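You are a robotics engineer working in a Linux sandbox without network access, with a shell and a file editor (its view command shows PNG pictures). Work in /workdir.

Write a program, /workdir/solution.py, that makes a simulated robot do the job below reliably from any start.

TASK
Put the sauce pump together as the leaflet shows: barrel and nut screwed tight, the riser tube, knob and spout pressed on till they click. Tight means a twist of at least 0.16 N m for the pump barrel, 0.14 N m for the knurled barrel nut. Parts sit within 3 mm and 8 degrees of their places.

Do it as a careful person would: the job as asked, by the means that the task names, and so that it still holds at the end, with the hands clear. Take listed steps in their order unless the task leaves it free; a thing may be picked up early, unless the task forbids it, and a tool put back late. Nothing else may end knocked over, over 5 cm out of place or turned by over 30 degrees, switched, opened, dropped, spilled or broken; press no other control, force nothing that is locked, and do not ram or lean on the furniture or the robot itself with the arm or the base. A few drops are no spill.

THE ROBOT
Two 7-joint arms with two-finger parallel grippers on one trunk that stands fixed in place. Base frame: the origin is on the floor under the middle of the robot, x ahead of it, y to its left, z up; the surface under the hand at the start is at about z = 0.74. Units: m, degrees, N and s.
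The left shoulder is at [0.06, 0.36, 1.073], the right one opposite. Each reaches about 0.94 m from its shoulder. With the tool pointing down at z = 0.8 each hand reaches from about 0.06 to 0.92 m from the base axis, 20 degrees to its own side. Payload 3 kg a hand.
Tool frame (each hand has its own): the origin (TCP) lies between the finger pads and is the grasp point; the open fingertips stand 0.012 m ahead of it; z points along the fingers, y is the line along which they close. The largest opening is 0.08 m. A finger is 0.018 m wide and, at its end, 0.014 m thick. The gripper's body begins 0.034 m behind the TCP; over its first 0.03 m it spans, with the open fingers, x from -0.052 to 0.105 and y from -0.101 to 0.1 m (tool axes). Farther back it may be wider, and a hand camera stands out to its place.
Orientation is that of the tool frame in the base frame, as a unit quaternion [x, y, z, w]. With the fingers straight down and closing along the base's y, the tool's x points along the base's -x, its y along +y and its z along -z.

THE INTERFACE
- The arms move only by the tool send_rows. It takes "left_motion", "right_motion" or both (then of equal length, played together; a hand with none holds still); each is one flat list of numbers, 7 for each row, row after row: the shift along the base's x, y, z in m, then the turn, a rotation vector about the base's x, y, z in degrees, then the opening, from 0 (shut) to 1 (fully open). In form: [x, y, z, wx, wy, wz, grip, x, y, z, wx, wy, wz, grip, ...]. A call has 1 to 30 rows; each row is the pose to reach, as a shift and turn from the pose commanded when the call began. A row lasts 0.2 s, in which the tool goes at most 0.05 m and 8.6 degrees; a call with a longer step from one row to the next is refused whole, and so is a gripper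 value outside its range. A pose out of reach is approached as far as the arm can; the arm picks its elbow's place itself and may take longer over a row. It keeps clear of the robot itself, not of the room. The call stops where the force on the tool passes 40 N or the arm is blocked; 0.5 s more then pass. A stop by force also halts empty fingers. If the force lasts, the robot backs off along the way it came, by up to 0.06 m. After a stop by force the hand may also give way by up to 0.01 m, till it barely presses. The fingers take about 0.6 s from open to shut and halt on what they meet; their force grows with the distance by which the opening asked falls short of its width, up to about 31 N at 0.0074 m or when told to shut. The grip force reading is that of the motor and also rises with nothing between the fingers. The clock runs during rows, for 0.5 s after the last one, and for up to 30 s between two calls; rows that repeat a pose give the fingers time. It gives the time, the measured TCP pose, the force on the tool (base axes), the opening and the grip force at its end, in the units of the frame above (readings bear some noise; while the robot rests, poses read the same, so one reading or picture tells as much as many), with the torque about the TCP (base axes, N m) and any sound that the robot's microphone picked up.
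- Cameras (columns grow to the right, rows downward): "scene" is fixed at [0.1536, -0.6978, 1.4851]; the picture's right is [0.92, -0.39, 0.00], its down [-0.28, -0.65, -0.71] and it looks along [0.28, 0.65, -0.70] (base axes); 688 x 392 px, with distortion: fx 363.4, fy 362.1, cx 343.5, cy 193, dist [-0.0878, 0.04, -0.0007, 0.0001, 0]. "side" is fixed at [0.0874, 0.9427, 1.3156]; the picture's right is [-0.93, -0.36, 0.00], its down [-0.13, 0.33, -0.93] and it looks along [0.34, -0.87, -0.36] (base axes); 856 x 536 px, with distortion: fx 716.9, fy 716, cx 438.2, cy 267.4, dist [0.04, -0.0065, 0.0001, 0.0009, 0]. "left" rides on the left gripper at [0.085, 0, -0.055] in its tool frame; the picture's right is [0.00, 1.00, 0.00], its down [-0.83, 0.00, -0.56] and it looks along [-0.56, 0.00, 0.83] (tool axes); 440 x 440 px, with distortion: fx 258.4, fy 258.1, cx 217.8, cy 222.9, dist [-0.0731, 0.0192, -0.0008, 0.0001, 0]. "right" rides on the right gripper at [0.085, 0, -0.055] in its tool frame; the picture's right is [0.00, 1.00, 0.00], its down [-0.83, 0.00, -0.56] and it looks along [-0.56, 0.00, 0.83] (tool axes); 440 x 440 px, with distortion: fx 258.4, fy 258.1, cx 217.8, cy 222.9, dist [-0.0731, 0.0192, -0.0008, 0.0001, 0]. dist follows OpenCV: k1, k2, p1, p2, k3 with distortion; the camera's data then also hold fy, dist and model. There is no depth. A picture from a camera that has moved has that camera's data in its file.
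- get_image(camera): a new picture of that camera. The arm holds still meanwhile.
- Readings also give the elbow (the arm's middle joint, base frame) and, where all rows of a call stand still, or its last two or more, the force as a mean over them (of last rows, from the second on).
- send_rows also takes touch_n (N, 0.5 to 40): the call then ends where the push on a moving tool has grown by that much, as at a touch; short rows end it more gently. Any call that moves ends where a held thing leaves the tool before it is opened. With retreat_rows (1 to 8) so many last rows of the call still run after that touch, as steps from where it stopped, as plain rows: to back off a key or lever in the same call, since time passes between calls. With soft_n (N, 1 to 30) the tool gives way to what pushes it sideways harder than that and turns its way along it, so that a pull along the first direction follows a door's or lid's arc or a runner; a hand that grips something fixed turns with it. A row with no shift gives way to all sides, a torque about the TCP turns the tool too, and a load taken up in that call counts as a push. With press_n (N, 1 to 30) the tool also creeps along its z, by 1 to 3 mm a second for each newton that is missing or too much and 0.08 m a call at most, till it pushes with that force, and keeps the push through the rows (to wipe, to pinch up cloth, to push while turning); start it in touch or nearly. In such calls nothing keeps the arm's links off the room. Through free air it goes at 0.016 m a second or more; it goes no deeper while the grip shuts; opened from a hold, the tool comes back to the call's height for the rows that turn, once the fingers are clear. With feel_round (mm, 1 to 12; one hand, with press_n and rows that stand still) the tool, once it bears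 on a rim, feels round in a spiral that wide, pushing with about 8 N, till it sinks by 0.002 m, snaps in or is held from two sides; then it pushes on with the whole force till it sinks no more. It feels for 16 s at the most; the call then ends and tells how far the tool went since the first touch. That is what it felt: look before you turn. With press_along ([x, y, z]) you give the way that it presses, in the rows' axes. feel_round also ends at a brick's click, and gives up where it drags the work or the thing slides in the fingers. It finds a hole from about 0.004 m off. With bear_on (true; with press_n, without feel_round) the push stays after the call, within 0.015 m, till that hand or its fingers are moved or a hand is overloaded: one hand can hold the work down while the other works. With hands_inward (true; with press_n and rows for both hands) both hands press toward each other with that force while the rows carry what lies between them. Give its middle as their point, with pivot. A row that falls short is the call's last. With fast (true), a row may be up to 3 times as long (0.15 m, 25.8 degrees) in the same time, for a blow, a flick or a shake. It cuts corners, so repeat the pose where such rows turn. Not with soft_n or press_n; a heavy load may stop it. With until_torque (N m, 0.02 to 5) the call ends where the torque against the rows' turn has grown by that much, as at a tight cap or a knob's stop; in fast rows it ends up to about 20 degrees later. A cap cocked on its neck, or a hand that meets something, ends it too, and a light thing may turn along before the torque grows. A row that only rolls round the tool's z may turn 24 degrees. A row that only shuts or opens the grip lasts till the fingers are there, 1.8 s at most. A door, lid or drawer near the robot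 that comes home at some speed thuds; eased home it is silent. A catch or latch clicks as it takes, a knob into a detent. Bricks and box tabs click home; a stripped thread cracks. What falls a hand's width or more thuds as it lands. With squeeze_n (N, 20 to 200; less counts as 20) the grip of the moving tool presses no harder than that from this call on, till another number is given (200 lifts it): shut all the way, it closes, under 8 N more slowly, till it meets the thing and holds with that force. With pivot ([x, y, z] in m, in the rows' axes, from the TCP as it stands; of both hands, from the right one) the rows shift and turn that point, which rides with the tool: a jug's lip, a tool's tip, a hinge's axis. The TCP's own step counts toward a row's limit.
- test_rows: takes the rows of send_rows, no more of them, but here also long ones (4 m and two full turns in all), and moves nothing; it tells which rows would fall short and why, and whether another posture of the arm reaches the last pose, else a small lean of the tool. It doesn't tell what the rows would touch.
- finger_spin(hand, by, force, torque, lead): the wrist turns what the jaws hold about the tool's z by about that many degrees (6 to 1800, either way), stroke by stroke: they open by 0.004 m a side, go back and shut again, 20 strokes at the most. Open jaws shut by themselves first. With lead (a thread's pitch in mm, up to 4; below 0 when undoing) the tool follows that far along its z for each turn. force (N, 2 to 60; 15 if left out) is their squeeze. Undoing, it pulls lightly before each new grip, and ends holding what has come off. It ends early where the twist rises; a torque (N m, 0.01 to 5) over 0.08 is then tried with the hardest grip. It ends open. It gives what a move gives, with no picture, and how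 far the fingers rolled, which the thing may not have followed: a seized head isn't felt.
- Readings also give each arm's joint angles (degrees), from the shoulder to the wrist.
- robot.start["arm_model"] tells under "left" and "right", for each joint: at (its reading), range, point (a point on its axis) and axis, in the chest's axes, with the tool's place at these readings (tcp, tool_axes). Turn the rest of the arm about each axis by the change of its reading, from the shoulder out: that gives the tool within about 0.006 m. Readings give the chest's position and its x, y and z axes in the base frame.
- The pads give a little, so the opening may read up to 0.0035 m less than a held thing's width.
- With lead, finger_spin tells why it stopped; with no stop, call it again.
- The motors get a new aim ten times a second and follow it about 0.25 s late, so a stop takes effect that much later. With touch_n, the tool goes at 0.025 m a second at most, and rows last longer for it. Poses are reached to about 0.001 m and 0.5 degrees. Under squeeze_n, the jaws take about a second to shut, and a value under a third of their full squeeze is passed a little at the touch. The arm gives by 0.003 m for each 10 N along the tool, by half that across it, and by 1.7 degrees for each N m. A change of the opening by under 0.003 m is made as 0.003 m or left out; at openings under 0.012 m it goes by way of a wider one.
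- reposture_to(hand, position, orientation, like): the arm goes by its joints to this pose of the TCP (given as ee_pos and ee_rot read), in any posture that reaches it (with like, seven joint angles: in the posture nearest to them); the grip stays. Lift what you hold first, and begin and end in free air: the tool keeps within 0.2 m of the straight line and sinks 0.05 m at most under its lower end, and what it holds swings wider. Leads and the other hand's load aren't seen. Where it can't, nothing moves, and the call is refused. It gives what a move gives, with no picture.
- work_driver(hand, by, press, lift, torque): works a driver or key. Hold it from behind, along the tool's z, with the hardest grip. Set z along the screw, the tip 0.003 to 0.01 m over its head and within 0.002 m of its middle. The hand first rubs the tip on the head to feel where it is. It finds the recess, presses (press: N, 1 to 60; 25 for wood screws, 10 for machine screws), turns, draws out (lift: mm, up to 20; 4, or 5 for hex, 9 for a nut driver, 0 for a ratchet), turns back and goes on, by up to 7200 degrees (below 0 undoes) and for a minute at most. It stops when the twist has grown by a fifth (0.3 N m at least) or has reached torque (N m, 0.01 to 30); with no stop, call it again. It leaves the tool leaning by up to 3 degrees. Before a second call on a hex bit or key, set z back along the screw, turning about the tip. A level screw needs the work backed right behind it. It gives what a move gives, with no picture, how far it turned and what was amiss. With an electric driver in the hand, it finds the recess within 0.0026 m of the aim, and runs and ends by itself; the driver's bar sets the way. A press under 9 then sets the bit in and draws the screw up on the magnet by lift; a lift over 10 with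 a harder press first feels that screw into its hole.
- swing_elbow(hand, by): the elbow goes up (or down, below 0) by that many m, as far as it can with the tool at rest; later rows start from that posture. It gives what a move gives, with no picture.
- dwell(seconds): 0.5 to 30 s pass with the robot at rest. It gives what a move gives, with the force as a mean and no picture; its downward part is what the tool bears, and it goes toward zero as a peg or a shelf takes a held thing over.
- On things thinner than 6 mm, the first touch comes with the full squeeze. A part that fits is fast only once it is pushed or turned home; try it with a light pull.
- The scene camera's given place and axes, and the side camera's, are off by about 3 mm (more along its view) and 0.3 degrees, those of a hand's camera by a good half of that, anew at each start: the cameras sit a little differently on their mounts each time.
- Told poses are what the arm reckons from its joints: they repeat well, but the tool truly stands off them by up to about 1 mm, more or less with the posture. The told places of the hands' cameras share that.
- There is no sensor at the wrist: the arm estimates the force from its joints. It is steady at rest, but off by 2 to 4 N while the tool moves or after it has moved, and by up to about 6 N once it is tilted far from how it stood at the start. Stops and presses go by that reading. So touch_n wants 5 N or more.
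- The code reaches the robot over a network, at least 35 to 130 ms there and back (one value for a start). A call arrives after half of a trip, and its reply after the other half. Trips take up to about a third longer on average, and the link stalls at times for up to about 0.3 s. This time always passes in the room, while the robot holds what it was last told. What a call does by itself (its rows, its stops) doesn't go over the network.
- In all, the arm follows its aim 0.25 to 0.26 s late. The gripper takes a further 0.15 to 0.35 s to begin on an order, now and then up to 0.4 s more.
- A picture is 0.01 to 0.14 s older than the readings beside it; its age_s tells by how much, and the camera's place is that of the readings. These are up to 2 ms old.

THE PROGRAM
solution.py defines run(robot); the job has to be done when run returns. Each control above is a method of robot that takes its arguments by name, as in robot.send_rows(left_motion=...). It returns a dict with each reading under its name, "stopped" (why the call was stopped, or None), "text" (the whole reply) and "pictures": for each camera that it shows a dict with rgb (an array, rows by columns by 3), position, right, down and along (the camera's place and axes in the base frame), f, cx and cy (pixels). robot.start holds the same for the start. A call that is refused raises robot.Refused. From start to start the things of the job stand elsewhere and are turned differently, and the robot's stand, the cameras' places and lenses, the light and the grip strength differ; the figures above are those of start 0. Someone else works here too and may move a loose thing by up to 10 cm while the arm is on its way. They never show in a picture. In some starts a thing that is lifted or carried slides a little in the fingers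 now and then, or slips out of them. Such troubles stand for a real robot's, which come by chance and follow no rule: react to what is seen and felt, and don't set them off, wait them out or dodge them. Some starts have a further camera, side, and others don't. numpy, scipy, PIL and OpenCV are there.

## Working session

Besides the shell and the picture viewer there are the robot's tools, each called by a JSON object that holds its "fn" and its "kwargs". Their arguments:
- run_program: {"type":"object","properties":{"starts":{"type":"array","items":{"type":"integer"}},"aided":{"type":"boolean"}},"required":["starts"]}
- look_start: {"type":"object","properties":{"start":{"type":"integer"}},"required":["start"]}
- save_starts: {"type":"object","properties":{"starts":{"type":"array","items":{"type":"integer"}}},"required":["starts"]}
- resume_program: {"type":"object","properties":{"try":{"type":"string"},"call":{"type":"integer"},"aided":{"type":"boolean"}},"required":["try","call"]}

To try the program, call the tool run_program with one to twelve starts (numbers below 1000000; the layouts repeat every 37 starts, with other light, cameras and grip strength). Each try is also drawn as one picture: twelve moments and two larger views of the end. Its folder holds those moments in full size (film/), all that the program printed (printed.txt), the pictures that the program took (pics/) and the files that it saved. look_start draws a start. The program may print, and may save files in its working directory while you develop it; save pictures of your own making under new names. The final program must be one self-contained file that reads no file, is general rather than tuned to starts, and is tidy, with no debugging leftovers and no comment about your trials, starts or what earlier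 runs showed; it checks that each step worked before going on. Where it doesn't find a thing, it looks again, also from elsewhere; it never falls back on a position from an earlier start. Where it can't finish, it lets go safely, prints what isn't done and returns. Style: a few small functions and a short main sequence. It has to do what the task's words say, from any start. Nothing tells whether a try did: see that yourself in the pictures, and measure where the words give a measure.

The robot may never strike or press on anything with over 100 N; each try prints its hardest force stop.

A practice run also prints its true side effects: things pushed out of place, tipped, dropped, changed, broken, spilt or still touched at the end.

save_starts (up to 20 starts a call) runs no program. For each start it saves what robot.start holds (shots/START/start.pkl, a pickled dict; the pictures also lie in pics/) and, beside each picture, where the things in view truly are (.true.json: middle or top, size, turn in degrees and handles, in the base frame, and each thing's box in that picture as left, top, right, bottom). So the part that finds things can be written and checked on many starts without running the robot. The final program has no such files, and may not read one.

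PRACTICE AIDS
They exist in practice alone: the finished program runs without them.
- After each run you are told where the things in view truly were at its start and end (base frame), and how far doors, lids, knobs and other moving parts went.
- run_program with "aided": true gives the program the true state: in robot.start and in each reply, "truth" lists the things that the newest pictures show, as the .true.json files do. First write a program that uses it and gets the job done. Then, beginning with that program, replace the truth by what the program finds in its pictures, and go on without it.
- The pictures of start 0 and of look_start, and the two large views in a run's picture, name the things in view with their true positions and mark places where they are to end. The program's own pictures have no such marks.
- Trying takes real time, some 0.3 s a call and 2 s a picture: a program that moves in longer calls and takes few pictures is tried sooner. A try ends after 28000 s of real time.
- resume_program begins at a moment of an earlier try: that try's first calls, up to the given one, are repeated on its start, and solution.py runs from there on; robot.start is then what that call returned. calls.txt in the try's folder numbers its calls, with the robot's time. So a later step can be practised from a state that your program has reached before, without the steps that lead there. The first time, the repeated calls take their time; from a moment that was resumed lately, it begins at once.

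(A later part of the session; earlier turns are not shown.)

```bash
cd /workdir; mkdir -p dev; cat > dev/truth.py <<'E'
import json,glob,collections
def truth(s):
    out=[]
    for f in glob.glob(f'/workdir/shots/{s}/pics/*.true.json'):
        for t in json.load(open(f))['things']:
            if not any(o['name']==t['name'] and o['centre']==t['centre'] for o in out): out.append(t)
    return out
if __name__=='__main__':
    by=collections.defaultdict(list)
    import os
    for s in range(40):
        if not os.path.exists(f'/workdir/shots/{s}'): continue
        for t in truth(s): by[t['name']].append((s,t))
    for n,l in by.items():
        print(n, l[0][1]['size'])
        last=None
        for s,t in l:
            k=(t['centre'],t['yaw'],t['tilt'],t['foot_top_z'])
            if k!=last: print('  ',s,*k)
            last=k
E
python3 dev/truth.py
```

```text
valve block [0.15, 0.1, 0.048]
   0 [0.467, -0.165, 0.764] -89.0 0 [0.74, 0.788]
   1 [0.54, -0.146, 0.764] -95.0 0 [0.74, 0.788]
   2 [0.545, 0.044, 0.764] -88.0 0 [0.74, 0.788]
   3 [0.604, -0.007, 0.764] -82.0 0 [0.74, 0.788]
   4 [0.638, -0.059, 0.764] -74.0 0 [0.74, 0.788]
   5 [0.613, -0.054, 0.764] -70.0 0 [0.74, 0.788]
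   6 [0.635, -0.049, 0.764] -99.0 0 [0.74, 0.788]
   7 [0.51, -0.114, 0.764] -88.0 0 [0.74, 0.788]
   8 [0.501, -0.017, 0.764] -84.0 0 [0.74, 0.788]
   9 [0.467, -0.167, 0.764] -96.0 0 [0.74, 0.788]
   10 [0.554, -0.05, 0.764] -83.0 0 [0.74, 0.788]
   11 [0.582, -0.158, 0.764] -100.0 0 [0.74, 0.788]
   12 [0.586, -0.044, 0.764] -83.0 0 [0.74, 0.788]
   13 [0.614, -0.113, 0.764] -78.0 0 [0.74, 0.788]
   14 [0.53, 0.05, 0.764] -95.0 0 [0.74, 0.788]
   15 [0.657, -0.115, 0.764] -95.0 0 [0.74, 0.788]
   16 [0.652, -0.063, 0.764] -102.0 0 [0.74, 0.788]
   17 [0.517, 0.008, 0.764] -83.0 0 [0.74, 0.788]
   18 [0.517, -0.051, 0.764] -98.0 0 [0.74, 0.788]
   19 [0.696, -0.107, 0.764] -105.0 0 [0.74, 0.788]
   20 [0.644, -0.002, 0.764] -81.0 0 [0.74, 0.788]
   21 [0.58, -0.046, 0.764] -96.0 0 [0.74, 0.788]
   22 [0.563, -0.055, 0.764] -89.0 0 [0.74, 0.788]
   23 [0.531, -0.111, 0.764] -99.0 0 [0.74, 0.788]
   24 [0.663, -0.006, 0.764] -90.0 0 [0.74, 0.788]
   25 [0.444, -0.021, 0.764] -85.0 0 [0.74, 0.788]
   26 [0.647, -0.002, 0.764] -97.0 0 [0.74, 0.788]
   27 [0.46, 0.001, 0.764] -96.0 0 [0.74, 0.788]
   28 [0.56, 0.05, 0.764] -103.0 0 [0.74, 0.788]
   29 [0.448, -0.045, 0.764] -97.0 0 [0.74, 0.788]
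   30 [0.482, -0.012, 0.764] -104.0 0 [0.74, 0.788]
   31 [0.502, -0.159, 0.764] -95.0 0 [0.74, 0.788]
   32 [0.492, -0.057, 0.764] -105.0 0 [0.74, 0.788]
   33 [0.486, -0.048, 0.764] -101.0 0 [0.74, 0.788]
   34 [0.624, 0.056, 0.764] -86.0 0 [0.74, 0.788]
   35 [0.635, -0.06, 0.764] -77.0 0 [0.74, 0.788]
   36 [0.671, 0.047, 0.764] -88.0 0 [0.74, 0.788]
   37 [0.467, -0.165, 0.764] -89.0 0 [0.74, 0.788]
   38 [0.54, -0.146, 0.764] -95.0 0 [0.74, 0.788]
   39 [0.545, 0.044, 0.764] -88.0 0 [0.74, 0.788]
large valve ball [0.022, 0.022, 0.022]
   0 [0.44, 0.065, 0.771] -90.0 0 [0.76, 0.782]
   2 [0.422, 0.267, 0.771] -91.0 0 [0.76, 0.782]
   3 [0.54, 0.215, 0.771] -90.0 0 [0.76, 0.782]
   4 [0.54, 0.165, 0.771] -90.0 0 [0.76, 0.782]
   7 [0.44, 0.115, 0.771] -90.0 0 [0.76, 0.782]
   8 [0.39, 0.215, 0.771] -90.0 0 [0.76, 0.782]
   9 [0.44, 0.065, 0.771] -90.0 0 [0.76, 0.782]
   10 [0.49, 0.165, 0.771] -90.0 0 [0.76, 0.782]
   11 [0.54, 0.065, 0.771] -90.0 0 [0.76, 0.782]
   12 [0.49, 0.165, 0.771] -90.0 0 [0.76, 0.782]
   13 [0.54, 0.115, 0.771] -90.0 0 [0.76, 0.782]
   14 [0.44, 0.265, 0.771] -90.0 0 [0.76, 0.782]
   15 [0.59, 0.115, 0.771] -90.0 0 [0.76, 0.782]
   16 [0.54, 0.165, 0.771] -90.0 0 [0.76, 0.782]
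   17 [0.431, 0.231, 0.771] -93.0 0 [0.76, 0.782]
   18 [0.44, 0.165, 0.771] -90.0 0 [0.76, 0.782]
   19 [0.59, 0.115, 0.771] -90.0 0 [0.76, 0.782]
   20 [0.534, 0.215, 0.771] -90.0 0 [0.76, 0.782]
   21 [0.54, 0.165, 0.771] -90.0 0 [0.76, 0.782]
   22 [0.44, 0.165, 0.771] -90.0 0 [0.76, 0.782]
   23 [0.44, 0.115, 0.771] -90.0 0 [0.76, 0.782]
   24 [0.54, 0.215, 0.771] -90.0 0 [0.76, 0.782]
   25 [0.39, 0.215, 0.771] -90.0 0 [0.76, 0.782]
   26 [0.59, 0.215, 0.771] -90.0 0 [0.76, 0.782]
   27 [0.39, 0.215, 0.771] -90.0 0 [0.76, 0.782]
   28 [0.44, 0.265, 0.771] -90.0 0 [0.76, 0.782]
   29 [0.39, 0.165, 0.771] -90.0 0 [0.76, 0.782]
   30 [0.44, 0.215, 0.771] -90.0 0 [0.76, 0.782]
   31 [0.44, 0.065, 0.771] -90.0 0 [0.76, 0.782]
   32 [0.44, 0.165, 0.771] -90.0 0 [0.76, 0.782]
   34 [0.54, 0.265, 0.771] -90.0 0 [0.76, 0.782]
   35 [0.54, 0.165, 0.771] -90.0 0 [0.76, 0.782]
   36 [0.59, 0.265, 0.771] -90.0 0 [0.76, 0.782]
   37 [0.44, 0.065, 0.771] -90.0 0 [0.76, 0.782]
   39 [0.422, 0.267, 0.771] -91.0 0 [0.76, 0.782]
small valve ball [0.016, 0.016, 0.016]
   0 [0.44, -0.005, 0.767] -90.0 0 [0.759, 0.775]
   2 [0.421, 0.197, 0.767] -91.0 0 [0.759, 0.775]
   3 [0.54, 0.145, 0.767] -90.0 0 [0.759, 0.775]
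   4 [0.54, 0.095, 0.767] -90.0 0 [0.759, 0.775]
   7 [0.44, 0.045, 0.767] -90.0 0 [0.759, 0.775]
   8 [0.39, 0.145, 0.767] -90.0 0 [0.759, 0.775]
   9 [0.44, -0.005, 0.767] -90.0 0 [0.759, 0.775]
   10 [0.49, 0.095, 0.767] -90.0 0 [0.759, 0.775]
   11 [0.54, -0.005, 0.767] -90.0 0 [0.759, 0.775]
   12 [0.49, 0.095, 0.767] -90.0 0 [0.759, 0.775]
   13 [0.54, 0.045, 0.767] -90.0 0 [0.759, 0.775]
   14 [0.44, 0.195, 0.767] -90.0 0 [0.759, 0.775]
   15 [0.59, 0.045, 0.767] -90.0 0 [0.759, 0.775]
   16 [0.54, 0.095, 0.767] -90.0 0 [0.759, 0.775]
   17 [0.428, 0.161, 0.767] -93.0 0 [0.759, 0.775]
   18 [0.44, 0.095, 0.767] -90.0 0 [0.759, 0.775]
   19 [0.59, 0.045, 0.767] -90.0 0 [0.759, 0.775]
   20 [0.534, 0.145, 0.767] -90.0 0 [0.759, 0.775]
   21 [0.54, 0.095, 0.767] -90.0 0 [0.759, 0.775]
   22 [0.44, 0.095, 0.767] -90.0 0 [0.759, 0.775]
   23 [0.44, 0.045, 0.767] -90.0 0 [0.759, 0.775]
   24 [0.54, 0.145, 0.767] -90.0 0 [0.759, 0.775]
   25 [0.39, 0.145, 0.767] -90.0 0 [0.759, 0.775]
   26 [0.59, 0.145, 0.767] -90.0 0 [0.759, 0.775]
   27 [0.39, 0.145, 0.767] -90.0 0 [0.759, 0.775]
   28 [0.44, 0.195, 0.767] -90.0 0 [0.759, 0.775]
   29 [0.39, 0.095, 0.767] -90.0 0 [0.759, 0.775]
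   30 [0.44, 0.145, 0.767] -90.0 0 [0.759, 0.775]
   31 [0.44, -0.005, 0.767] -90.0 0 [0.759, 0.775]
   32 [0.44, 0.095, 0.767] -90.0 0 [0.759, 0.775]
   34 [0.54, 0.195, 0.767] -90.0 0 [0.759, 0.775]
   35 [0.54, 0.095, 0.767] -90.0 0 [0.759, 0.775]
   36 [0.59, 0.195, 0.767] -90.0 0 [0.759, 0.775]
   37 [0.44, -0.005, 0.767] -90.0 0 [0.759, 0.775]
   39 [0.421, 0.197, 0.767] -91.0 0 [0.759, 0.775]
barrel seal [0.04, 0.04, 0.006]
   0 [0.445, 0.133, 0.764] -90.0 0 [0.761, 0.767]
   2 [0.427, 0.335, 0.764] -91.0 0 [0.761, 0.767]
   3 [0.545, 0.283, 0.764] -90.0 0 [0.761, 0.767]
   4 [0.545, 0.233, 0.764] -90.0 0 [0.761, 0.767]
   7 [0.445, 0.183, 0.764] -90.0 0 [0.761, 0.767]
   8 [0.395, 0.283, 0.764] -90.0 0 [0.761, 0.767]
   9 [0.445, 0.133, 0.764] -90.0 0 [0.761, 0.767]
   10 [0.495, 0.233, 0.764] -90.0 0 [0.761, 0.767]
   11 [0.545, 0.133, 0.764] -90.0 0 [0.761, 0.767]
   12 [0.495, 0.233, 0.764] -90.0 0 [0.761, 0.767]
   13 [0.545, 0.183, 0.764] -90.0 0 [0.761, 0.767]
   14 [0.445, 0.333, 0.764] -90.0 0 [0.761, 0.767]
   15 [0.595, 0.183, 0.764] -90.0 0 [0.761, 0.767]
   16 [0.545, 0.233, 0.764] -90.0 0 [0.761, 0.767]
   17 [0.439, 0.299, 0.764] -93.0 0 [0.761, 0.767]
   18 [0.445, 0.233, 0.764] -90.0 0 [0.761, 0.767]
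   19 [0.595, 0.183, 0.764] -90.0 0 [0.761, 0.767]
   20 [0.539, 0.283, 0.764] -90.0 0 [0.761, 0.767]
   21 [0.545, 0.233, 0.764] -90.0 0 [0.761, 0.767]
   22 [0.445, 0.233, 0.764] -90.0 0 [0.761, 0.767]
   23 [0.445, 0.183, 0.764] -90.0 0 [0.761, 0.767]
   24 [0.545, 0.283, 0.764] -90.0 0 [0.761, 0.767]
   25 [0.395, 0.283, 0.764] -90.0 0 [0.761, 0.767]
   26 [0.595, 0.283, 0.764] -90.0 0 [0.761, 0.767]
   27 [0.395, 0.283, 0.764] -90.0 0 [0.761, 0.767]
   28 [0.445, 0.333, 0.764] -90.0 0 [0.761, 0.767]
   29 [0.395, 0.233, 0.764] -90.0 0 [0.761, 0.767]
   30 [0.445, 0.283, 0.764] -90.0 0 [0.761, 0.767]
   31 [0.445, 0.133, 0.764] -90.0 0 [0.761, 0.767]
   32 [0.445, 0.233, 0.764] -90.0 0 [0.761, 0.767]
   34 [0.545, 0.333, 0.764] -90.0 0 [0.761, 0.767]
   35 [0.545, 0.233, 0.764] -90.0 0 [0.761, 0.767]
   36 [0.595, 0.333, 0.764] -90.0 0 [0.761, 0.767]
   37 [0.445, 0.133, 0.764] -90.0 0 [0.761, 0.767]
   39 [0.427, 0.335, 0.764] -91.0 0 [0.761, 0.767]
pump lid [0.15, 0.102, 0.014]
   0 [0.655, -0.375, 0.772] -90.0 0 [0.765, 0.779]
   2 [0.657, -0.178, 0.772] -91.0 0 [0.765, 0.779]
   3 [0.755, -0.225, 0.772] -90.0 0 [0.765, 0.779]
   4 [0.755, -0.275, 0.772] -90.0 0 [0.765, 0.779]
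   6 [0.762, -0.281, 0.772] -87.0 0 [0.765, 0.779]
   7 [0.655, -0.325, 0.772] -90.0 0 [0.765, 0.779]
   8 [0.605, -0.225, 0.772] -90.0 0 [0.765, 0.779]
   9 [0.655, -0.375, 0.772] -90.0 0 [0.765, 0.779]
   10 [0.694, -0.276, 0.772] -90.0 0 [0.765, 0.779]
   11 [0.759, -0.38, 0.772] -91.0 0 [0.765, 0.779]
   12 [0.705, -0.275, 0.772] -90.0 0 [0.765, 0.779]
   13 [0.755, -0.325, 0.772] -90.0 0 [0.765, 0.779]
   14 [0.655, -0.175, 0.772] -90.0 0 [0.765, 0.779]
   15 [0.805, -0.325, 0.772] -90.0 0 [0.765, 0.779]
   16 [0.755, -0.275, 0.772] -90.0 0 [0.765, 0.779]
   17 [0.646, -0.226, 0.772] -90.0 0 [0.765, 0.779]
   18 [0.67, -0.282, 0.772] -92.0 0 [0.765, 0.779]
   19 [0.805, -0.325, 0.772] -90.0 0 [0.765, 0.779]
   20 [0.755, -0.225, 0.772] -90.0 0 [0.765, 0.779]
   21 [0.752, -0.277, 0.772] -90.0 0 [0.765, 0.779]
   22 [0.655, -0.275, 0.772] -90.0 0 [0.765, 0.779]
   23 [0.655, -0.325, 0.772] -90.0 0 [0.765, 0.779]
   24 [0.755, -0.225, 0.772] -90.0 0 [0.765, 0.779]
   25 [0.608, -0.238, 0.772] -90.0 0 [0.765, 0.779]
   26 [0.799, -0.233, 0.772] -90.0 0 [0.765, 0.779]
   27 [0.616, -0.239, 0.772] -90.0 0 [0.765, 0.779]
   28 [0.655, -0.175, 0.772] -90.0 0 [0.765, 0.779]
   29 [0.605, -0.275, 0.772] -90.0 0 [0.765, 0.779]
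   30 [0.647, -0.246, 0.772] -93.0 0 [0.765, 0.779]
   31 [0.659, -0.382, 0.772] -91.0 0 [0.765, 0.779]
   32 [0.655, -0.275, 0.772] -90.0 0 [0.765, 0.779]
   33 [0.652, -0.283, 0.772] -90.0 0 [0.765, 0.779]
   34 [0.755, -0.175, 0.772] -90.0 0 [0.765, 0.779]
   35 [0.755, -0.275, 0.772] -90.0 0 [0.765, 0.779]
   36 [0.805, -0.175, 0.772] -90.0 0 [0.765, 0.779]
   37 [0.655, -0.375, 0.772] -90.0 0 [0.765, 0.779]
   39 [0.657, -0.178, 0.772] -91.0 0 [0.765, 0.779]
return spring [0.032, 0.032, 0.055]
   0 [0.492, 0.026, 0.78] 85.0 0 [0.753, 0.808]
   1 [0.359, 0.147, 0.756] 87.0 90 [0.738, 0.774]
   2 [0.543, 0.243, 0.78] 89.0 0 [0.753, 0.808]
   3 [0.596, 0.206, 0.78] 167.0 0 [0.753, 0.808]
   4 [0.598, 0.145, 0.78] -108.0 0 [0.753, 0.808]
   5 [0.474, 0.149, 0.767] -43.0 0 [0.74, 0.795]
   6 [0.589, 0.15, 0.78] 121.0 0 [0.753, 0.808]
   7 [0.514, 0.105, 0.78] -89.0 0 [0.753, 0.808]
   8 [0.432, 0.175, 0.78] 91.0 0 [0.753, 0.808]
   9 [0.384, 0.207, 0.767] 130.0 0 [0.74, 0.795]
   10 [0.413, 0.136, 0.756] -84.0 90 [0.734, 0.778]
   11 [0.475, 0.019, 0.767] -176.0 0 [0.74, 0.795]
   12 [0.508, 0.292, 0.767] -81.0 0 [0.74, 0.795]
   13 [0.674, 0.069, 0.78] 98.0 0 [0.753, 0.808]
   14 [0.599, 0.221, 0.78] 99.0 0 [0.753, 0.808]
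   15 [0.708, 0.096, 0.78] 54.0 0 [0.753, 0.808]
   16 [0.527, 0.308, 0.767] -104.0 0 [0.74, 0.795]
   17 [0.561, 0.193, 0.78] -10.0 0 [0.753, 0.808]
   18 [0.535, 0.115, 0.78] -90.0 0 [0.753, 0.808]
   19 [0.53, 0.177, 0.767] -61.0 0 [0.74, 0.795]
   20 [0.527, 0.374, 0.756] 178.0 90 [0.738, 0.774]
   21 [0.518, 0.316, 0.767] 61.0 0 [0.74, 0.795]
   22 [0.562, 0.139, 0.78] -106.0 0 [0.753, 0.808]
   23 [0.454, 0.246, 0.767] 102.0 0 [0.74, 0.795]
   24 [0.61, 0.176, 0.78] -122.0 0 [0.753, 0.808]
   25 [0.46, 0.193, 0.78] -51.0 0 [0.753, 0.808]
   26 [0.632, 0.204, 0.78] -97.0 0 [0.753, 0.808]
   27 [0.36, 0.342, 0.767] 166.0 0 [0.74, 0.795]
   28 [0.582, 0.219, 0.78] 166.0 0 [0.753, 0.808]
   29 [0.436, 0.151, 0.78] -149.0 0 [0.753, 0.808]
   30 [0.381, 0.254, 0.767] -110.0 0 [0.74, 0.795]
   31 [0.445, 0.191, 0.767] 134.0 0 [0.74, 0.795]
   32 [0.511, 0.136, 0.78] 23.0 0 [0.753, 0.808]
   33 [0.57, 0.121, 0.78] 85.0 0 [0.753, 0.808]
   34 [0.597, 0.258, 0.78] -19.0 0 [0.753, 0.808]
   35 [0.598, 0.126, 0.78] 125.0 0 [0.753, 0.808]
   36 [0.567, 0.42, 0.767] 45.0 0 [0.74, 0.795]
   37 [0.492, 0.026, 0.78] 85.0 0 [0.753, 0.808]
   38 [0.359, 0.147, 0.756] 87.0 90 [0.738, 0.774]
   39 [0.543, 0.243, 0.78] 89.0 0 [0.753, 0.808]
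plunger [0.033, 0.033, 0.108]
   0 [0.372, 0.082, 0.794] -152.0 0 [0.74, 0.848]
   1 [0.445, 0.197, 0.794] 171.0 0 [0.74, 0.848]
   2 [0.522, 0.316, 0.807] -91.0 0 [0.753, 0.861]
   3 [0.492, 0.366, 0.794] -14.0 0 [0.74, 0.848]
   4 [0.68, 0.155, 0.807] 121.0 0 [0.753, 0.861]
   5 [0.504, 0.311, 0.794] -152.0 0 [0.74, 0.848]
   6 [0.475, 0.289, 0.794] 96.0 0 [0.74, 0.848]
   7 [0.388, 0.253, 0.794] 53.0 0 [0.74, 0.848]
   8 [0.326, 0.347, 0.794] 1.0 0 [0.74, 0.848]
   9 [0.54, 0.115, 0.807] -90.0 0 [0.753, 0.861]
   10 [0.597, 0.139, 0.807] 139.0 0 [0.753, 0.861]
   11 [0.474, 0.132, 0.794] 67.0 0 [0.74, 0.848]
   12 [0.421, 0.208, 0.794] 22.0 0 [0.74, 0.848]
   13 [0.473, 0.244, 0.794] 117.0 0 [0.74, 0.848]
   14 [0.402, 0.398, 0.794] 25.0 0 [0.74, 0.848]
   15 [0.521, 0.203, 0.794] 80.0 0 [0.74, 0.848]
   16 [0.598, 0.134, 0.807] 84.0 0 [0.753, 0.861]
   17 [0.434, 0.36, 0.794] 140.0 0 [0.74, 0.848]
   18 [0.376, 0.168, 0.794] 66.0 0 [0.74, 0.848]
   19 [0.544, 0.248, 0.794] -98.0 0 [0.74, 0.848]
   20 [0.639, 0.198, 0.807] -85.0 0 [0.753, 0.861]
   21 [0.48, 0.191, 0.794] -1.0 0 [0.74, 0.848]
   22 [0.414, 0.302, 0.794] -88.0 0 [0.74, 0.848]
   23 [0.586, 0.079, 0.807] 165.0 0 [0.753, 0.861]
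   24 [0.477, 0.201, 0.794] 146.0 0 [0.74, 0.848]
   25 [0.326, 0.321, 0.794] 27.0 0 [0.74, 0.848]
   26 [0.743, 0.188, 0.807] 52.0 0 [0.753, 0.861]
   27 [0.332, 0.234, 0.794] -90.0 0 [0.74, 0.848]
   28 [0.421, 0.464, 0.751] 171.0 96 [0.723, 0.78]
   29 [0.355, 0.292, 0.794] 116.0 0 [0.74, 0.848]
   30 [0.492, 0.17, 0.807] -10.0 0 [0.753, 0.861]
   31 [0.54, 0.115, 0.807] -90.0 0 [0.753, 0.861]
   32 [0.378, 0.141, 0.794] 41.0 0 [0.74, 0.848]
   33 [0.382, 0.205, 0.794] -2.0 0 [0.74, 0.848]
   34 [0.64, 0.315, 0.807] -90.0 0 [0.753, 0.861]
   35 [0.476, 0.247, 0.794] 8.0 0 [0.74, 0.848]
   36 [0.652, 0.226, 0.807] 106.0 0 [0.753, 0.861]
   37 [0.372, 0.082, 0.794] -152.0 0 [0.74, 0.848]
   38 [0.445, 0.197, 0.794] 171.0 0 [0.74, 0.848]
   39 [0.522, 0.316, 0.807] -91.0 0 [0.753, 0.861]
portion collar [0.03, 0.03, 0.012]
   0 [0.564, -0.378, 0.759] 162.0 0 [0.753, 0.765]
   0 [0.424, -0.362, 0.759] 162.0 0 [0.753, 0.765]
   1 [0.385, -0.383, 0.755] 88.0 90 [0.734, 0.776]
   1 [0.528, -0.383, 0.759] -111.0 0 [0.753, 0.765]
   2 [0.57, -0.185, 0.759] 147.0 0 [0.753, 0.765]
   2 [0.391, -0.136, 0.753] 37.0 33 [0.737, 0.769]
   3 [0.502, -0.213, 0.759] 174.0 0 [0.753, 0.765]
   3 [0.56, -0.22, 0.759] 35.0 0 [0.753, 0.765]
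   4 [0.492, -0.278, 0.754] 96.0 41 [0.738, 0.77]
   4 [0.658, -0.302, 0.759] 177.0 0 [0.753, 0.765]
   5 [0.652, -0.288, 0.759] -93.0 0 [0.753, 0.765]
   5 [0.55, -0.285, 0.759] -90.0 0 [0.753, 0.765]
   6 [0.473, -0.26, 0.746] 166.0 0 [0.74, 0.752]
   6 [0.61, -0.32, 0.759] -127.0 0 [0.753, 0.765]
   7 [0.52, -0.335, 0.759] -90.0 0 [0.753, 0.765]
   7 [0.371, -0.38, 0.746] 160.0 0 [0.74, 0.752]
   8 [0.499, -0.246, 0.759] -160.0 0 [0.753, 0.765]
   8 [0.34, -0.241, 0.753] 145.0 35 [0.737, 0.77]
   9 [0.402, -0.39, 0.759] -121.0 0 [0.753, 0.765]
   9 [0.485, -0.402, 0.759] 93.0 0 [0.753, 0.765]
   10 [0.592, -0.3, 0.759] 47.0 0 [0.753, 0.765]
   10 [0.442, -0.292, 0.759] -16.0 0 [0.753, 0.765]
   11 [0.535, -0.385, 0.759] -144.0 0 [0.753, 0.765]
   11 [0.473, -0.329, 0.746] -24.0 0 [0.74, 0.752]
   12 [0.603, -0.301, 0.759] 99.0 0 [0.753, 0.765]
   12 [0.469, -0.27, 0.759] -173.0 0 [0.753, 0.765]
   13 [0.584, -0.334, 0.759] 69.0 0 [0.753, 0.765]
   13 [0.493, -0.303, 0.754] -12.0 43 [0.738, 0.77]
   14 [0.534, -0.202, 0.759] 116.0 0 [0.753, 0.765]
   14 [0.45, -0.185, 0.759] -90.0 0 [0.753, 0.765]
   15 [0.528, -0.319, 0.746] -156.0 0 [0.74, 0.752]
   15 [0.682, -0.338, 0.759] -115.0 0 [0.753, 0.765]
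< truncated lines 303-327 >
..., 0.759] 41.0 0 [0.753, 0.765]
   28 [0.492, -0.186, 0.759] 69.0 0 [0.753, 0.765]
   29 [0.428, -0.273, 0.759] 24.0 0 [0.753, 0.765]
   29 [0.328, -0.262, 0.746] 86.0 0 [0.74, 0.752]
   30 [0.386, -0.22, 0.755] -51.0 46 [0.735, 0.774]
   30 [0.459, -0.222, 0.759] 162.0 0 [0.753, 0.765]
   31 [0.51, -0.372, 0.759] -127.0 0 [0.753, 0.765]
   31 [0.454, -0.389, 0.759] -91.0 0 [0.753, 0.765]
   32 [0.549, -0.269, 0.759] 179.0 0 [0.753, 0.765]
   32 [0.373, -0.269, 0.746] -27.0 0 [0.74, 0.752]
   33 [0.567, -0.302, 0.759] -62.0 0 [0.753, 0.765]
   33 [0.456, -0.282, 0.759] -2.0 0 [0.753, 0.765]
   34 [0.506, -0.2, 0.759] -86.0 0 [0.753, 0.765]
   34 [0.472, -0.137, 0.746] -149.0 0 [0.74, 0.752]
   35 [0.605, -0.303, 0.759] 143.0 0 [0.753, 0.765]
   35 [0.491, -0.285, 0.754] 14.0 37 [0.738, 0.769]
   36 [0.694, -0.175, 0.759] -138.0 0 [0.753, 0.765]
   36 [0.624, -0.168, 0.759] 17.0 0 [0.753, 0.765]
   37 [0.564, -0.378, 0.759] 162.0 0 [0.753, 0.765]
   37 [0.424, -0.362, 0.759] 162.0 0 [0.753, 0.765]
   38 [0.385, -0.383, 0.755] 88.0 90 [0.734, 0.776]
   38 [0.528, -0.383, 0.759] -111.0 0 [0.753, 0.765]
   39 [0.57, -0.185, 0.759] 147.0 0 [0.753, 0.765]
   39 [0.391, -0.136, 0.753] 37.0 33 [0.737, 0.769]
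pump barrel [0.052, 0.052, 0.089]
   0 [0.655, 0.125, 0.798] -90.0 0 [0.753, 0.842]
   2 [0.637, 0.325, 0.798] -91.0 0 [0.753, 0.842]
   3 [0.755, 0.275, 0.798] -90.0 0 [0.753, 0.842]
   4 [0.755, 0.225, 0.798] -90.0 0 [0.753, 0.842]
   7 [0.655, 0.175, 0.798] -90.0 0 [0.753, 0.842]
   8 [0.605, 0.275, 0.798] -90.0 0 [0.753, 0.842]
   9 [0.655, 0.125, 0.798] -90.0 0 [0.753, 0.842]
   10 [0.705, 0.225, 0.798] -90.0 0 [0.753, 0.842]
   11 [0.755, 0.125, 0.798] -90.0 0 [0.753, 0.842]
   12 [0.705, 0.225, 0.798] -90.0 0 [0.753, 0.842]
   13 [0.755, 0.175, 0.798] -90.0 0 [0.753, 0.842]
   14 [0.655, 0.325, 0.798] -90.0 0 [0.753, 0.842]
   15 [0.805, 0.175, 0.798] -90.0 0 [0.753, 0.842]
   16 [0.755, 0.225, 0.798] -90.0 0 [0.753, 0.842]
   17 [0.649, 0.281, 0.798] -93.0 0 [0.753, 0.842]
   18 [0.655, 0.225, 0.798] -90.0 0 [0.753, 0.842]
   19 [0.805, 0.175, 0.798] -90.0 0 [0.753, 0.842]
   20 [0.749, 0.274, 0.798] -90.0 0 [0.753, 0.842]
   21 [0.755, 0.225, 0.798] -90.0 0 [0.753, 0.842]
   22 [0.655, 0.225, 0.798] -90.0 0 [0.753, 0.842]
   23 [0.655, 0.175, 0.798] -90.0 0 [0.753, 0.842]
   24 [0.755, 0.275, 0.798] -90.0 0 [0.753, 0.842]
   25 [0.605, 0.275, 0.798] -90.0 0 [0.753, 0.842]
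   26 [0.805, 0.275, 0.798] -90.0 0 [0.753, 0.842]
   27 [0.605, 0.275, 0.798] -90.0 0 [0.753, 0.842]
   28 [0.655, 0.325, 0.798] -90.0 0 [0.753, 0.842]
   29 [0.605, 0.225, 0.798] -90.0 0 [0.753, 0.842]
   30 [0.655, 0.275, 0.798] -90.0 0 [0.753, 0.842]
   31 [0.655, 0.125, 0.798] -90.0 0 [0.753, 0.842]
   32 [0.655, 0.225, 0.798] -90.0 0 [0.753, 0.842]
   34 [0.755, 0.325, 0.798] -90.0 0 [0.753, 0.842]
   35 [0.755, 0.225, 0.798] -90.0 0 [0.753, 0.842]
   36 [0.805, 0.325, 0.798] -90.0 0 [0.753, 0.842]
   37 [0.655, 0.125, 0.798] -90.0 0 [0.753, 0.842]
   39 [0.637, 0.325, 0.798] -91.0 0 [0.753, 0.842]
riser tube [0.032, 0.032, 0.137]
   0 [0.655, 0.015, 0.821] -90.0 0 [0.753, 0.89]
   2 [0.636, 0.215, 0.821] -91.0 0 [0.753, 0.89]
   3 [0.716, 0.181, 0.768] -138.0 86 [0.748, 0.789]
   4 [0.811, 0.132, 0.767] 70.0 76 [0.735, 0.799]
   5 [0.794, 0.117, 0.768] 105.0 86 [0.748, 0.789]
   6 [0.755, 0.115, 0.821] -90.0 0 [0.753, 0.89]
   7 [0.693, 0.065, 0.768] 121.0 86 [0.748, 0.789]
   8 [0.691, 0.18, 0.755] 10.0 86 [0.729, 0.782]
   9 [0.624, 0.034, 0.768] 132.0 86 [0.742, 0.795]
   10 [0.755, 0.124, 0.767] 43.0 76 [0.735, 0.799]
   11 [0.845, 0.03, 0.755] 5.0 86 [0.732, 0.778]
   12 [0.788, 0.097, 0.757] 160.0 96 [0.727, 0.787]
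   13 [0.835, 0.094, 0.757] -166.0 96 [0.728, 0.786]
   14 [0.655, 0.215, 0.821] -90.0 0 [0.753, 0.89]
   15 [0.862, 0.079, 0.767] 62.0 76 [0.735, 0.799]
   16 [0.755, 0.115, 0.821] -90.0 0 [0.753, 0.89]
   17 [0.643, 0.171, 0.821] -93.0 0 [0.753, 0.89]
   18 [0.655, 0.115, 0.821] -90.0 0 [0.753, 0.89]
   19 [0.805, 0.065, 0.821] -90.0 0 [0.753, 0.89]
   20 [0.848, 0.149, 0.755] 179.0 86 [0.731, 0.779]
   21 [0.755, 0.115, 0.821] -90.0 0 [0.753, 0.89]
   22 [0.626, 0.129, 0.768] 175.0 86 [0.745, 0.791]
   23 [0.655, 0.065, 0.821] -90.0 0 [0.753, 0.89]
   24 [0.787, 0.166, 0.768] -91.0 86 [0.748, 0.789]
   25 [0.636, 0.176, 0.768] -99.0 86 [0.748, 0.789]
   26 [0.845, 0.169, 0.768] -77.0 86 [0.748, 0.789]
   27 [0.605, 0.165, 0.821] -90.0 0 [0.753, 0.89]
   28 [0.655, 0.215, 0.821] -90.0 0 [0.753, 0.89]
   29 [0.569, 0.124, 0.768] -139.0 86 [0.748, 0.789]
   30 [0.655, 0.165, 0.821] -90.0 0 [0.753, 0.89]
   31 [0.717, 0.032, 0.766] 82.0 76 [0.732, 0.801]
   32 [0.655, 0.115, 0.821] -90.0 0 [0.753, 0.89]
   33 [0.703, 0.119, 0.768] -90.0 86 [0.748, 0.789]
   34 [0.788, 0.226, 0.768] -107.0 86 [0.748, 0.789]
   35 [0.722, 0.121, 0.768] -106.0 86 [0.748, 0.789]
   36 [0.805, 0.215, 0.821] -90.0 0 [0.753, 0.89]
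   37 [0.655, 0.015, 0.821] -90.0 0 [0.753, 0.89]
   39 [0.636, 0.215, 0.821] -91.0 0 [0.753, 0.89]
knurled barrel nut [0.05, 0.05, 0.018]
   0 [0.545, -0.31, 0.762] -90.0 0 [0.753, 0.771]
   2 [0.547, -0.111, 0.762] -91.0 0 [0.753, 0.771]
   3 [0.627, -0.164, 0.762] 11.0 0 [0.753, 0.771]
   4 [0.619, -0.215, 0.762] -102.0 0 [0.753, 0.771]
   5 [0.645, -0.21, 0.762] -90.0 0 [0.753, 0.771]
   6 [0.662, -0.209, 0.762] -96.0 0 [0.753, 0.771]
   7 [0.545, -0.26, 0.762] -90.0 0 [0.753, 0.771]
   8 [0.466, -0.159, 0.762] 39.0 0 [0.753, 0.771]
   9 [0.545, -0.31, 0.762] -90.0 0 [0.753, 0.771]
   10 [0.55, -0.22, 0.762] 12.0 0 [0.753, 0.771]
   11 [0.65, -0.312, 0.762] -91.0 0 [0.753, 0.771]
   12 [0.583, -0.222, 0.762] 5.0 0 [0.753, 0.771]
   13 [0.645, -0.26, 0.762] -90.0 0 [0.753, 0.771]
   14 [0.545, -0.11, 0.762] -90.0 0 [0.753, 0.771]
   15 [0.695, -0.26, 0.762] -90.0 0 [0.753, 0.771]
   16 [0.645, -0.21, 0.762] -90.0 0 [0.753, 0.771]
   17 [0.537, -0.16, 0.762] -90.0 0 [0.753, 0.771]
   18 [0.563, -0.214, 0.762] -92.0 0 [0.753, 0.771]
   19 [0.695, -0.26, 0.762] -90.0 0 [0.753, 0.771]
   20 [0.605, -0.148, 0.762] 85.0 0 [0.753, 0.771]
   21 [0.642, -0.212, 0.762] -90.0 0 [0.753, 0.771]
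   22 [0.545, -0.21, 0.762] -90.0 0 [0.753, 0.771]
   23 [0.556, -0.274, 0.762] -88.0 0 [0.753, 0.771]
   24 [0.645, -0.16, 0.762] -90.0 0 [0.753, 0.771]
   25 [0.498, -0.173, 0.762] -90.0 0 [0.753, 0.771]
   26 [0.689, -0.169, 0.762] -90.0 0 [0.753, 0.771]
   27 [0.506, -0.174, 0.762] -90.0 0 [0.753, 0.771]
   28 [0.518, -0.12, 0.762] 89.0 0 [0.753, 0.771]
   29 [0.495, -0.21, 0.762] -90.0 0 [0.753, 0.771]
   30 [0.541, -0.175, 0.762] -93.0 0 [0.753, 0.771]
   31 [0.544, -0.302, 0.762] -104.0 0 [0.753, 0.771]
   32 [0.545, -0.21, 0.762] -90.0 0 [0.753, 0.771]
   33 [0.527, -0.21, 0.762] -81.0 0 [0.753, 0.771]
   34 [0.637, -0.123, 0.762] 118.0 0 [0.753, 0.771]
   35 [0.645, -0.219, 0.762] -99.0 0 [0.753, 0.771]
   36 [0.695, -0.11, 0.762] -90.0 0 [0.753, 0.771]
   37 [0.545, -0.31, 0.762] -90.0 0 [0.753, 0.771]
   39 [0.547, -0.111, 0.762] -91.0 0 [0.753, 0.771]
plunger knob [0.038, 0.038, 0.024]
   0 [0.45, -0.31, 0.765] -90.0 0 [0.753, 0.777]
   1 [0.431, -0.31, 0.765] 119.0 0 [0.753, 0.777]
   2 [0.47, -0.125, 0.765] -23.0 0 [0.753, 0.777]
   3 [0.537, -0.145, 0.765] -2.0 0 [0.753, 0.777]
   4 [0.529, -0.205, 0.765] 93.0 0 [0.753, 0.777]
   5 [0.528, -0.219, 0.765] -146.0 0 [0.753, 0.777]
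   6 [0.542, -0.216, 0.765] -58.0 0 [0.753, 0.777]
   7 [0.476, -0.264, 0.765] -139.0 0 [0.753, 0.777]
   8 [0.339, -0.152, 0.76] 171.0 34 [0.738, 0.782]
   9 [0.473, -0.306, 0.765] -61.0 0 [0.753, 0.777]
   10 [0.489, -0.212, 0.765] -90.0 0 [0.753, 0.777]
   11 [0.555, -0.31, 0.765] -91.0 0 [0.753, 0.777]
   12 [0.5, -0.21, 0.765] -90.0 0 [0.753, 0.777]
   13 [0.55, -0.26, 0.765] -90.0 0 [0.753, 0.777]
   14 [0.421, -0.12, 0.765] 48.0 0 [0.753, 0.777]
   15 [0.581, -0.245, 0.765] 5.0 0 [0.753, 0.777]
   16 [0.531, -0.212, 0.765] -123.0 0 [0.753, 0.777]
   17 [0.442, -0.159, 0.765] -90.0 0 [0.753, 0.777]
   18 [0.487, -0.213, 0.765] -175.0 0 [0.753, 0.777]
   19 [0.628, -0.252, 0.765] 60.0 0 [0.753, 0.777]
   20 [0.509, -0.169, 0.765] -149.0 0 [0.753, 0.777]
   21 [0.511, -0.214, 0.765] -89.0 0 [0.753, 0.777]
   22 [0.414, -0.2, 0.765] 132.0 0 [0.753, 0.777]
   23 [0.427, -0.243, 0.765] -98.0 0 [0.753, 0.777]
   24 [0.55, -0.16, 0.765] -90.0 0 [0.753, 0.777]
   25 [0.403, -0.173, 0.765] -90.0 0 [0.753, 0.777]
   26 [0.57, -0.171, 0.765] 83.0 0 [0.753, 0.777]
   27 [0.411, -0.174, 0.765] -90.0 0 [0.753, 0.777]
   28 [0.45, -0.11, 0.765] -90.0 0 [0.753, 0.777]
   29 [0.354, -0.199, 0.765] 110.0 0 [0.753, 0.777]
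   30 [0.446, -0.17, 0.765] -93.0 0 [0.753, 0.777]
   31 [0.41, -0.313, 0.765] 81.0 0 [0.753, 0.777]
   32 [0.477, -0.216, 0.765] -136.0 0 [0.753, 0.777]
   33 [0.423, -0.2, 0.765] -76.0 0 [0.753, 0.777]
   34 [0.536, -0.107, 0.765] -38.0 0 [0.753, 0.777]
   35 [0.531, -0.2, 0.765] 160.0 0 [0.753, 0.777]
   36 [0.589, -0.099, 0.765] 83.0 0 [0.753, 0.777]
   37 [0.45, -0.31, 0.765] -90.0 0 [0.753, 0.777]
   38 [0.431, -0.31, 0.765] 119.0 0 [0.753, 0.777]
   39 [0.47, -0.125, 0.765] -23.0 0 [0.753, 0.777]
sauce spout [0.024, 0.104, 0.037]
   0 [0.422, -0.422, 0.761] -169.0 90 [0.744, 0.778]
   1 [0.497, -0.472, 0.759] -137.0 73 [0.739, 0.779]
   2 [0.401, -0.27, 0.756] -163.0 57 [0.731, 0.781]
   3 [0.605, -0.367, 0.754] -101.0 174 [0.73, 0.778]
   4 [0.547, -0.396, 0.758] -25.0 90 [0.738, 0.777]
   5 [0.642, -0.413, 0.749] 172.0 90 [0.734, 0.765]
   6 [0.521, -0.396, 0.76] -123.0 90 [0.741, 0.778]
   7 [0.433, -0.416, 0.761] -77.0 90 [0.743, 0.778]
   8 [0.483, -0.39, 0.749] 30.0 90 [0.734, 0.765]
   9 [0.512, -0.538, 0.749] 132.0 91 [0.733, 0.765]
   10 [0.542, -0.427, 0.749] 164.0 91 [0.733, 0.765]
   11 [0.635, -0.521, 0.759] -33.0 135 [0.729, 0.789]
   12 [0.564, -0.446, 0.749] 53.0 91 [0.733, 0.765]
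   13 [0.562, -0.44, 0.758] -120.0 80 [0.739, 0.777]
   14 [0.434, -0.266, 0.761] -46.0 90 [0.744, 0.778]
   15 [0.66, -0.473, 0.749] 159.0 90 [0.734, 0.765]
   16 [0.606, -0.399, 0.756] -73.0 91 [0.733, 0.779]
   17 [0.554, -0.373, 0.754] 52.0 174 [0.73, 0.778]
   18 [0.443, -0.409, 0.756] -34.0 90 [0.739, 0.773]
   19 [0.679, -0.423, 0.76] -55.0 90 [0.742, 0.778]
   20 [0.612, -0.395, 0.749] 117.0 91 [0.733, 0.765]
   21 [0.595, -0.377, 0.759] -158.0 76 [0.739, 0.778]
   22 [0.38, -0.336, 0.754] 3.0 174 [0.73, 0.778]
   23 [0.491, -0.476, 0.749] 7.0 91 [0.733, 0.765]
   24 [0.605, -0.372, 0.749] 154.0 91 [0.733, 0.765]
   25 [0.354, -0.306, 0.762] 96.0 90 [0.746, 0.778]
   26 [0.707, -0.36, 0.76] -23.0 115 [0.732, 0.788]
   27 [0.426, -0.401, 0.749] -156.0 91 [0.733, 0.765]
   28 [0.594, -0.326, 0.749] -49.0 92 [0.733, 0.765]
   29 [0.387, -0.343, 0.762] -141.0 91 [0.746, 0.778]
   30 [0.419, -0.365, 0.756] -94.0 92 [0.732, 0.78]
   31 [0.435, -0.498, 0.756] -55.0 89 [0.733, 0.78]
   32 [0.424, -0.349, 0.762] -86.0 90 [0.746, 0.778]
   33 [0.452, -0.456, 0.749] 158.0 90 [0.733, 0.765]
   34 [0.603, -0.27, 0.761] 35.0 107 [0.741, 0.78]
   35 [0.632, -0.431, 0.749] 171.0 91 [0.733, 0.765]
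   36 [0.731, -0.297, 0.756] -166.0 92 [0.732, 0.78]
   37 [0.422, -0.422, 0.761] -169.0 90 [0.744, 0.778]
   38 [0.497, -0.472, 0.759] -137.0 73 [0.739, 0.779]
   39 [0.401, -0.27, 0.756] -163.0 57 [0.731, 0.781]
barrel board [0.22, 0.31, 0.035]
   0 [0.555, 0.065, 0.757] -90.0 0 [0.74, 0.775]
   2 [0.537, 0.266, 0.757] -91.0 0 [0.74, 0.775]
   3 [0.655, 0.215, 0.757] -90.0 0 [0.74, 0.775]
   4 [0.655, 0.165, 0.757] -90.0 0 [0.74, 0.775]
   7 [0.555, 0.115, 0.757] -90.0 0 [0.74, 0.775]
   8 [0.505, 0.215, 0.757] -90.0 0 [0.74, 0.775]
   9 [0.555, 0.065, 0.757] -90.0 0 [0.74, 0.775]
   10 [0.605, 0.165, 0.757] -90.0 0 [0.74, 0.775]
   11 [0.655, 0.065, 0.757] -90.0 0 [0.74, 0.775]
   12 [0.605, 0.165, 0.757] -90.0 0 [0.74, 0.775]
   13 [0.655, 0.115, 0.757] -90.0 0 [0.74, 0.775]
   14 [0.555, 0.265, 0.757] -90.0 0 [0.74, 0.775]
   15 [0.705, 0.115, 0.757] -90.0 0 [0.74, 0.775]
   16 [0.655, 0.165, 0.757] -90.0 0 [0.74, 0.775]
   18 [0.555, 0.165, 0.757] -90.0 0 [0.74, 0.775]
   19 [0.705, 0.115, 0.757] -90.0 0 [0.74, 0.775]
   20 [0.649, 0.215, 0.757] -90.0 0 [0.74, 0.775]
   21 [0.655, 0.165, 0.757] -90.0 0 [0.74, 0.775]
   22 [0.555, 0.165, 0.757] -90.0 0 [0.74, 0.775]
   23 [0.555, 0.115, 0.757] -90.0 0 [0.74, 0.775]
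   24 [0.655, 0.215, 0.757] -90.0 0 [0.74, 0.775]
   25 [0.505, 0.215, 0.757] -90.0 0 [0.74, 0.775]
   26 [0.705, 0.215, 0.757] -90.0 0 [0.74, 0.775]
   27 [0.505, 0.215, 0.757] -90.0 0 [0.74, 0.775]
   30 [0.555, 0.215, 0.757] -90.0 0 [0.74, 0.775]
   31 [0.555, 0.065, 0.757] -90.0 0 [0.74, 0.775]
   32 [0.555, 0.165, 0.757] -90.0 0 [0.74, 0.775]
   34 [0.655, 0.265, 0.757] -90.0 0 [0.74, 0.775]
   35 [0.655, 0.165, 0.757] -90.0 0 [0.74, 0.775]
   36 [0.705, 0.265, 0.757] -90.0 0 [0.74, 0.775]
   37 [0.555, 0.065, 0.757] -90.0 0 [0.74, 0.775]
   39 [0.537, 0.266, 0.757] -91.0 0 [0.74, 0.775]
lid board [0.22, 0.31, 0.025]
   0 [0.555, -0.375, 0.752] -90.0 0 [0.74, 0.765]
   2 [0.557, -0.177, 0.752] -91.0 0 [0.74, 0.765]
   3 [0.655, -0.225, 0.752] -90.0 0 [0.74, 0.765]
   4 [0.655, -0.275, 0.752] -90.0 0 [0.74, 0.765]
   6 [0.663, -0.287, 0.752] -87.0 0 [0.74, 0.765]
   7 [0.555, -0.325, 0.752] -90.0 0 [0.74, 0.765]
   8 [0.505, -0.225, 0.752] -90.0 0 [0.74, 0.765]
   9 [0.555, -0.375, 0.752] -90.0 0 [0.74, 0.765]
   10 [0.594, -0.276, 0.752] -90.0 0 [0.74, 0.765]
   11 [0.659, -0.378, 0.752] -91.0 0 [0.74, 0.765]
   12 [0.605, -0.275, 0.752] -90.0 0 [0.74, 0.765]
   13 [0.655, -0.325, 0.752] -90.0 0 [0.74, 0.765]
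   14 [0.555, -0.175, 0.752] -90.0 0 [0.74, 0.765]
   15 [0.705, -0.325, 0.752] -90.0 0 [0.74, 0.765]
   16 [0.655, -0.275, 0.752] -90.0 0 [0.74, 0.765]
   17 [0.546, -0.225, 0.752] -90.0 0 [0.74, 0.765]
   18 [0.571, -0.279, 0.752] -92.0 0 [0.74, 0.765]
   19 [0.705, -0.325, 0.752] -90.0 0 [0.74, 0.765]
   20 [0.655, -0.225, 0.752] -90.0 0 [0.74, 0.765]
   21 [0.652, -0.277, 0.752] -90.0 0 [0.74, 0.765]
   22 [0.555, -0.275, 0.752] -90.0 0 [0.74, 0.765]
   23 [0.555, -0.325, 0.752] -90.0 0 [0.74, 0.765]
   24 [0.655, -0.225, 0.752] -90.0 0 [0.74, 0.765]
   25 [0.508, -0.238, 0.752] -90.0 0 [0.74, 0.765]
   26 [0.699, -0.234, 0.752] -90.0 0 [0.74, 0.765]
   27 [0.516, -0.239, 0.752] -90.0 0 [0.74, 0.765]
   28 [0.555, -0.175, 0.752] -90.0 0 [0.74, 0.765]
   29 [0.505, -0.275, 0.752] -90.0 0 [0.74, 0.765]
   30 [0.547, -0.24, 0.752] -93.0 0 [0.74, 0.765]
   31 [0.559, -0.381, 0.752] -91.0 0 [0.74, 0.765]
   32 [0.555, -0.275, 0.752] -90.0 0 [0.74, 0.765]
   33 [0.552, -0.283, 0.752] -90.0 0 [0.74, 0.765]
   34 [0.655, -0.175, 0.752] -90.0 0 [0.74, 0.765]
   35 [0.655, -0.275, 0.752] -90.0 0 [0.74, 0.765]
   36 [0.705, -0.175, 0.752] -90.0 0 [0.74, 0.765]
   37 [0.555, -0.375, 0.752] -90.0 0 [0.74, 0.765]
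   39 [0.557, -0.177, 0.752] -91.0 0 [0.74, 0.765]
sauce pump leaflet [0.42, 0.193, 0.265]
   17 [0.836, -0.099, 0.873] -88.0 0 [0.74, 1.005]
   28 [0.855, 0.083, 0.873] -90.0 0 [0.74, 1.005]
   29 [0.812, -0.017, 0.873] -80.0 0 [0.74, 1.005]
   33 [0.839, -0.104, 0.873] -89.0 0 [0.74, 1.005]
```

```bash
cd /workdir; cat > dev/sheet.py <<'E'
import sys,cv2,numpy as np
def sheet(files,out,cols=3,scale=1.0,labels=None):
    ims=[cv2.imread(f) if isinstance(f,str) else f for f in files]
    ims=[cv2.resize(i,None,fx=scale,fy=scale,interpolation=cv2.INTER_AREA if scale<1 else cv2.INTER_CUBIC) for i in ims]
    h=max(i.shape[0] for i in ims); w=max(i.shape[1] for i in ims)
    rows=(len(ims)+cols-1)//cols
    S=np.zeros((rows*h,cols*w,3),np.uint8)
    for k,i in enumerate(ims):
        lab=labels[k] if labels else (files[k][-32:] if isinstance(files[k],str) else str(k))
        i=i.copy(); cv2.putText(i,lab,(3,12),0,0.4,(0,255,255),1)
        S[k//cols*h:k//cols*h+i.shape[0],k%cols*w:k%cols*w+i.shape[1]]=i
    cv2.imwrite(out,S)
if __name__=='__main__':
    sheet(sys.argv[4:],sys.argv[1],int(sys.argv[2]),float(sys.argv[3]))
E
python3 dev/sheet.py /tmp/a.png 3 0.9 shots/{2,3,4,8,17,28,29,33,36}/pics/000_scene.png; ls shots/*/pics/000_side.png | wc -l
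```

```text
40
```

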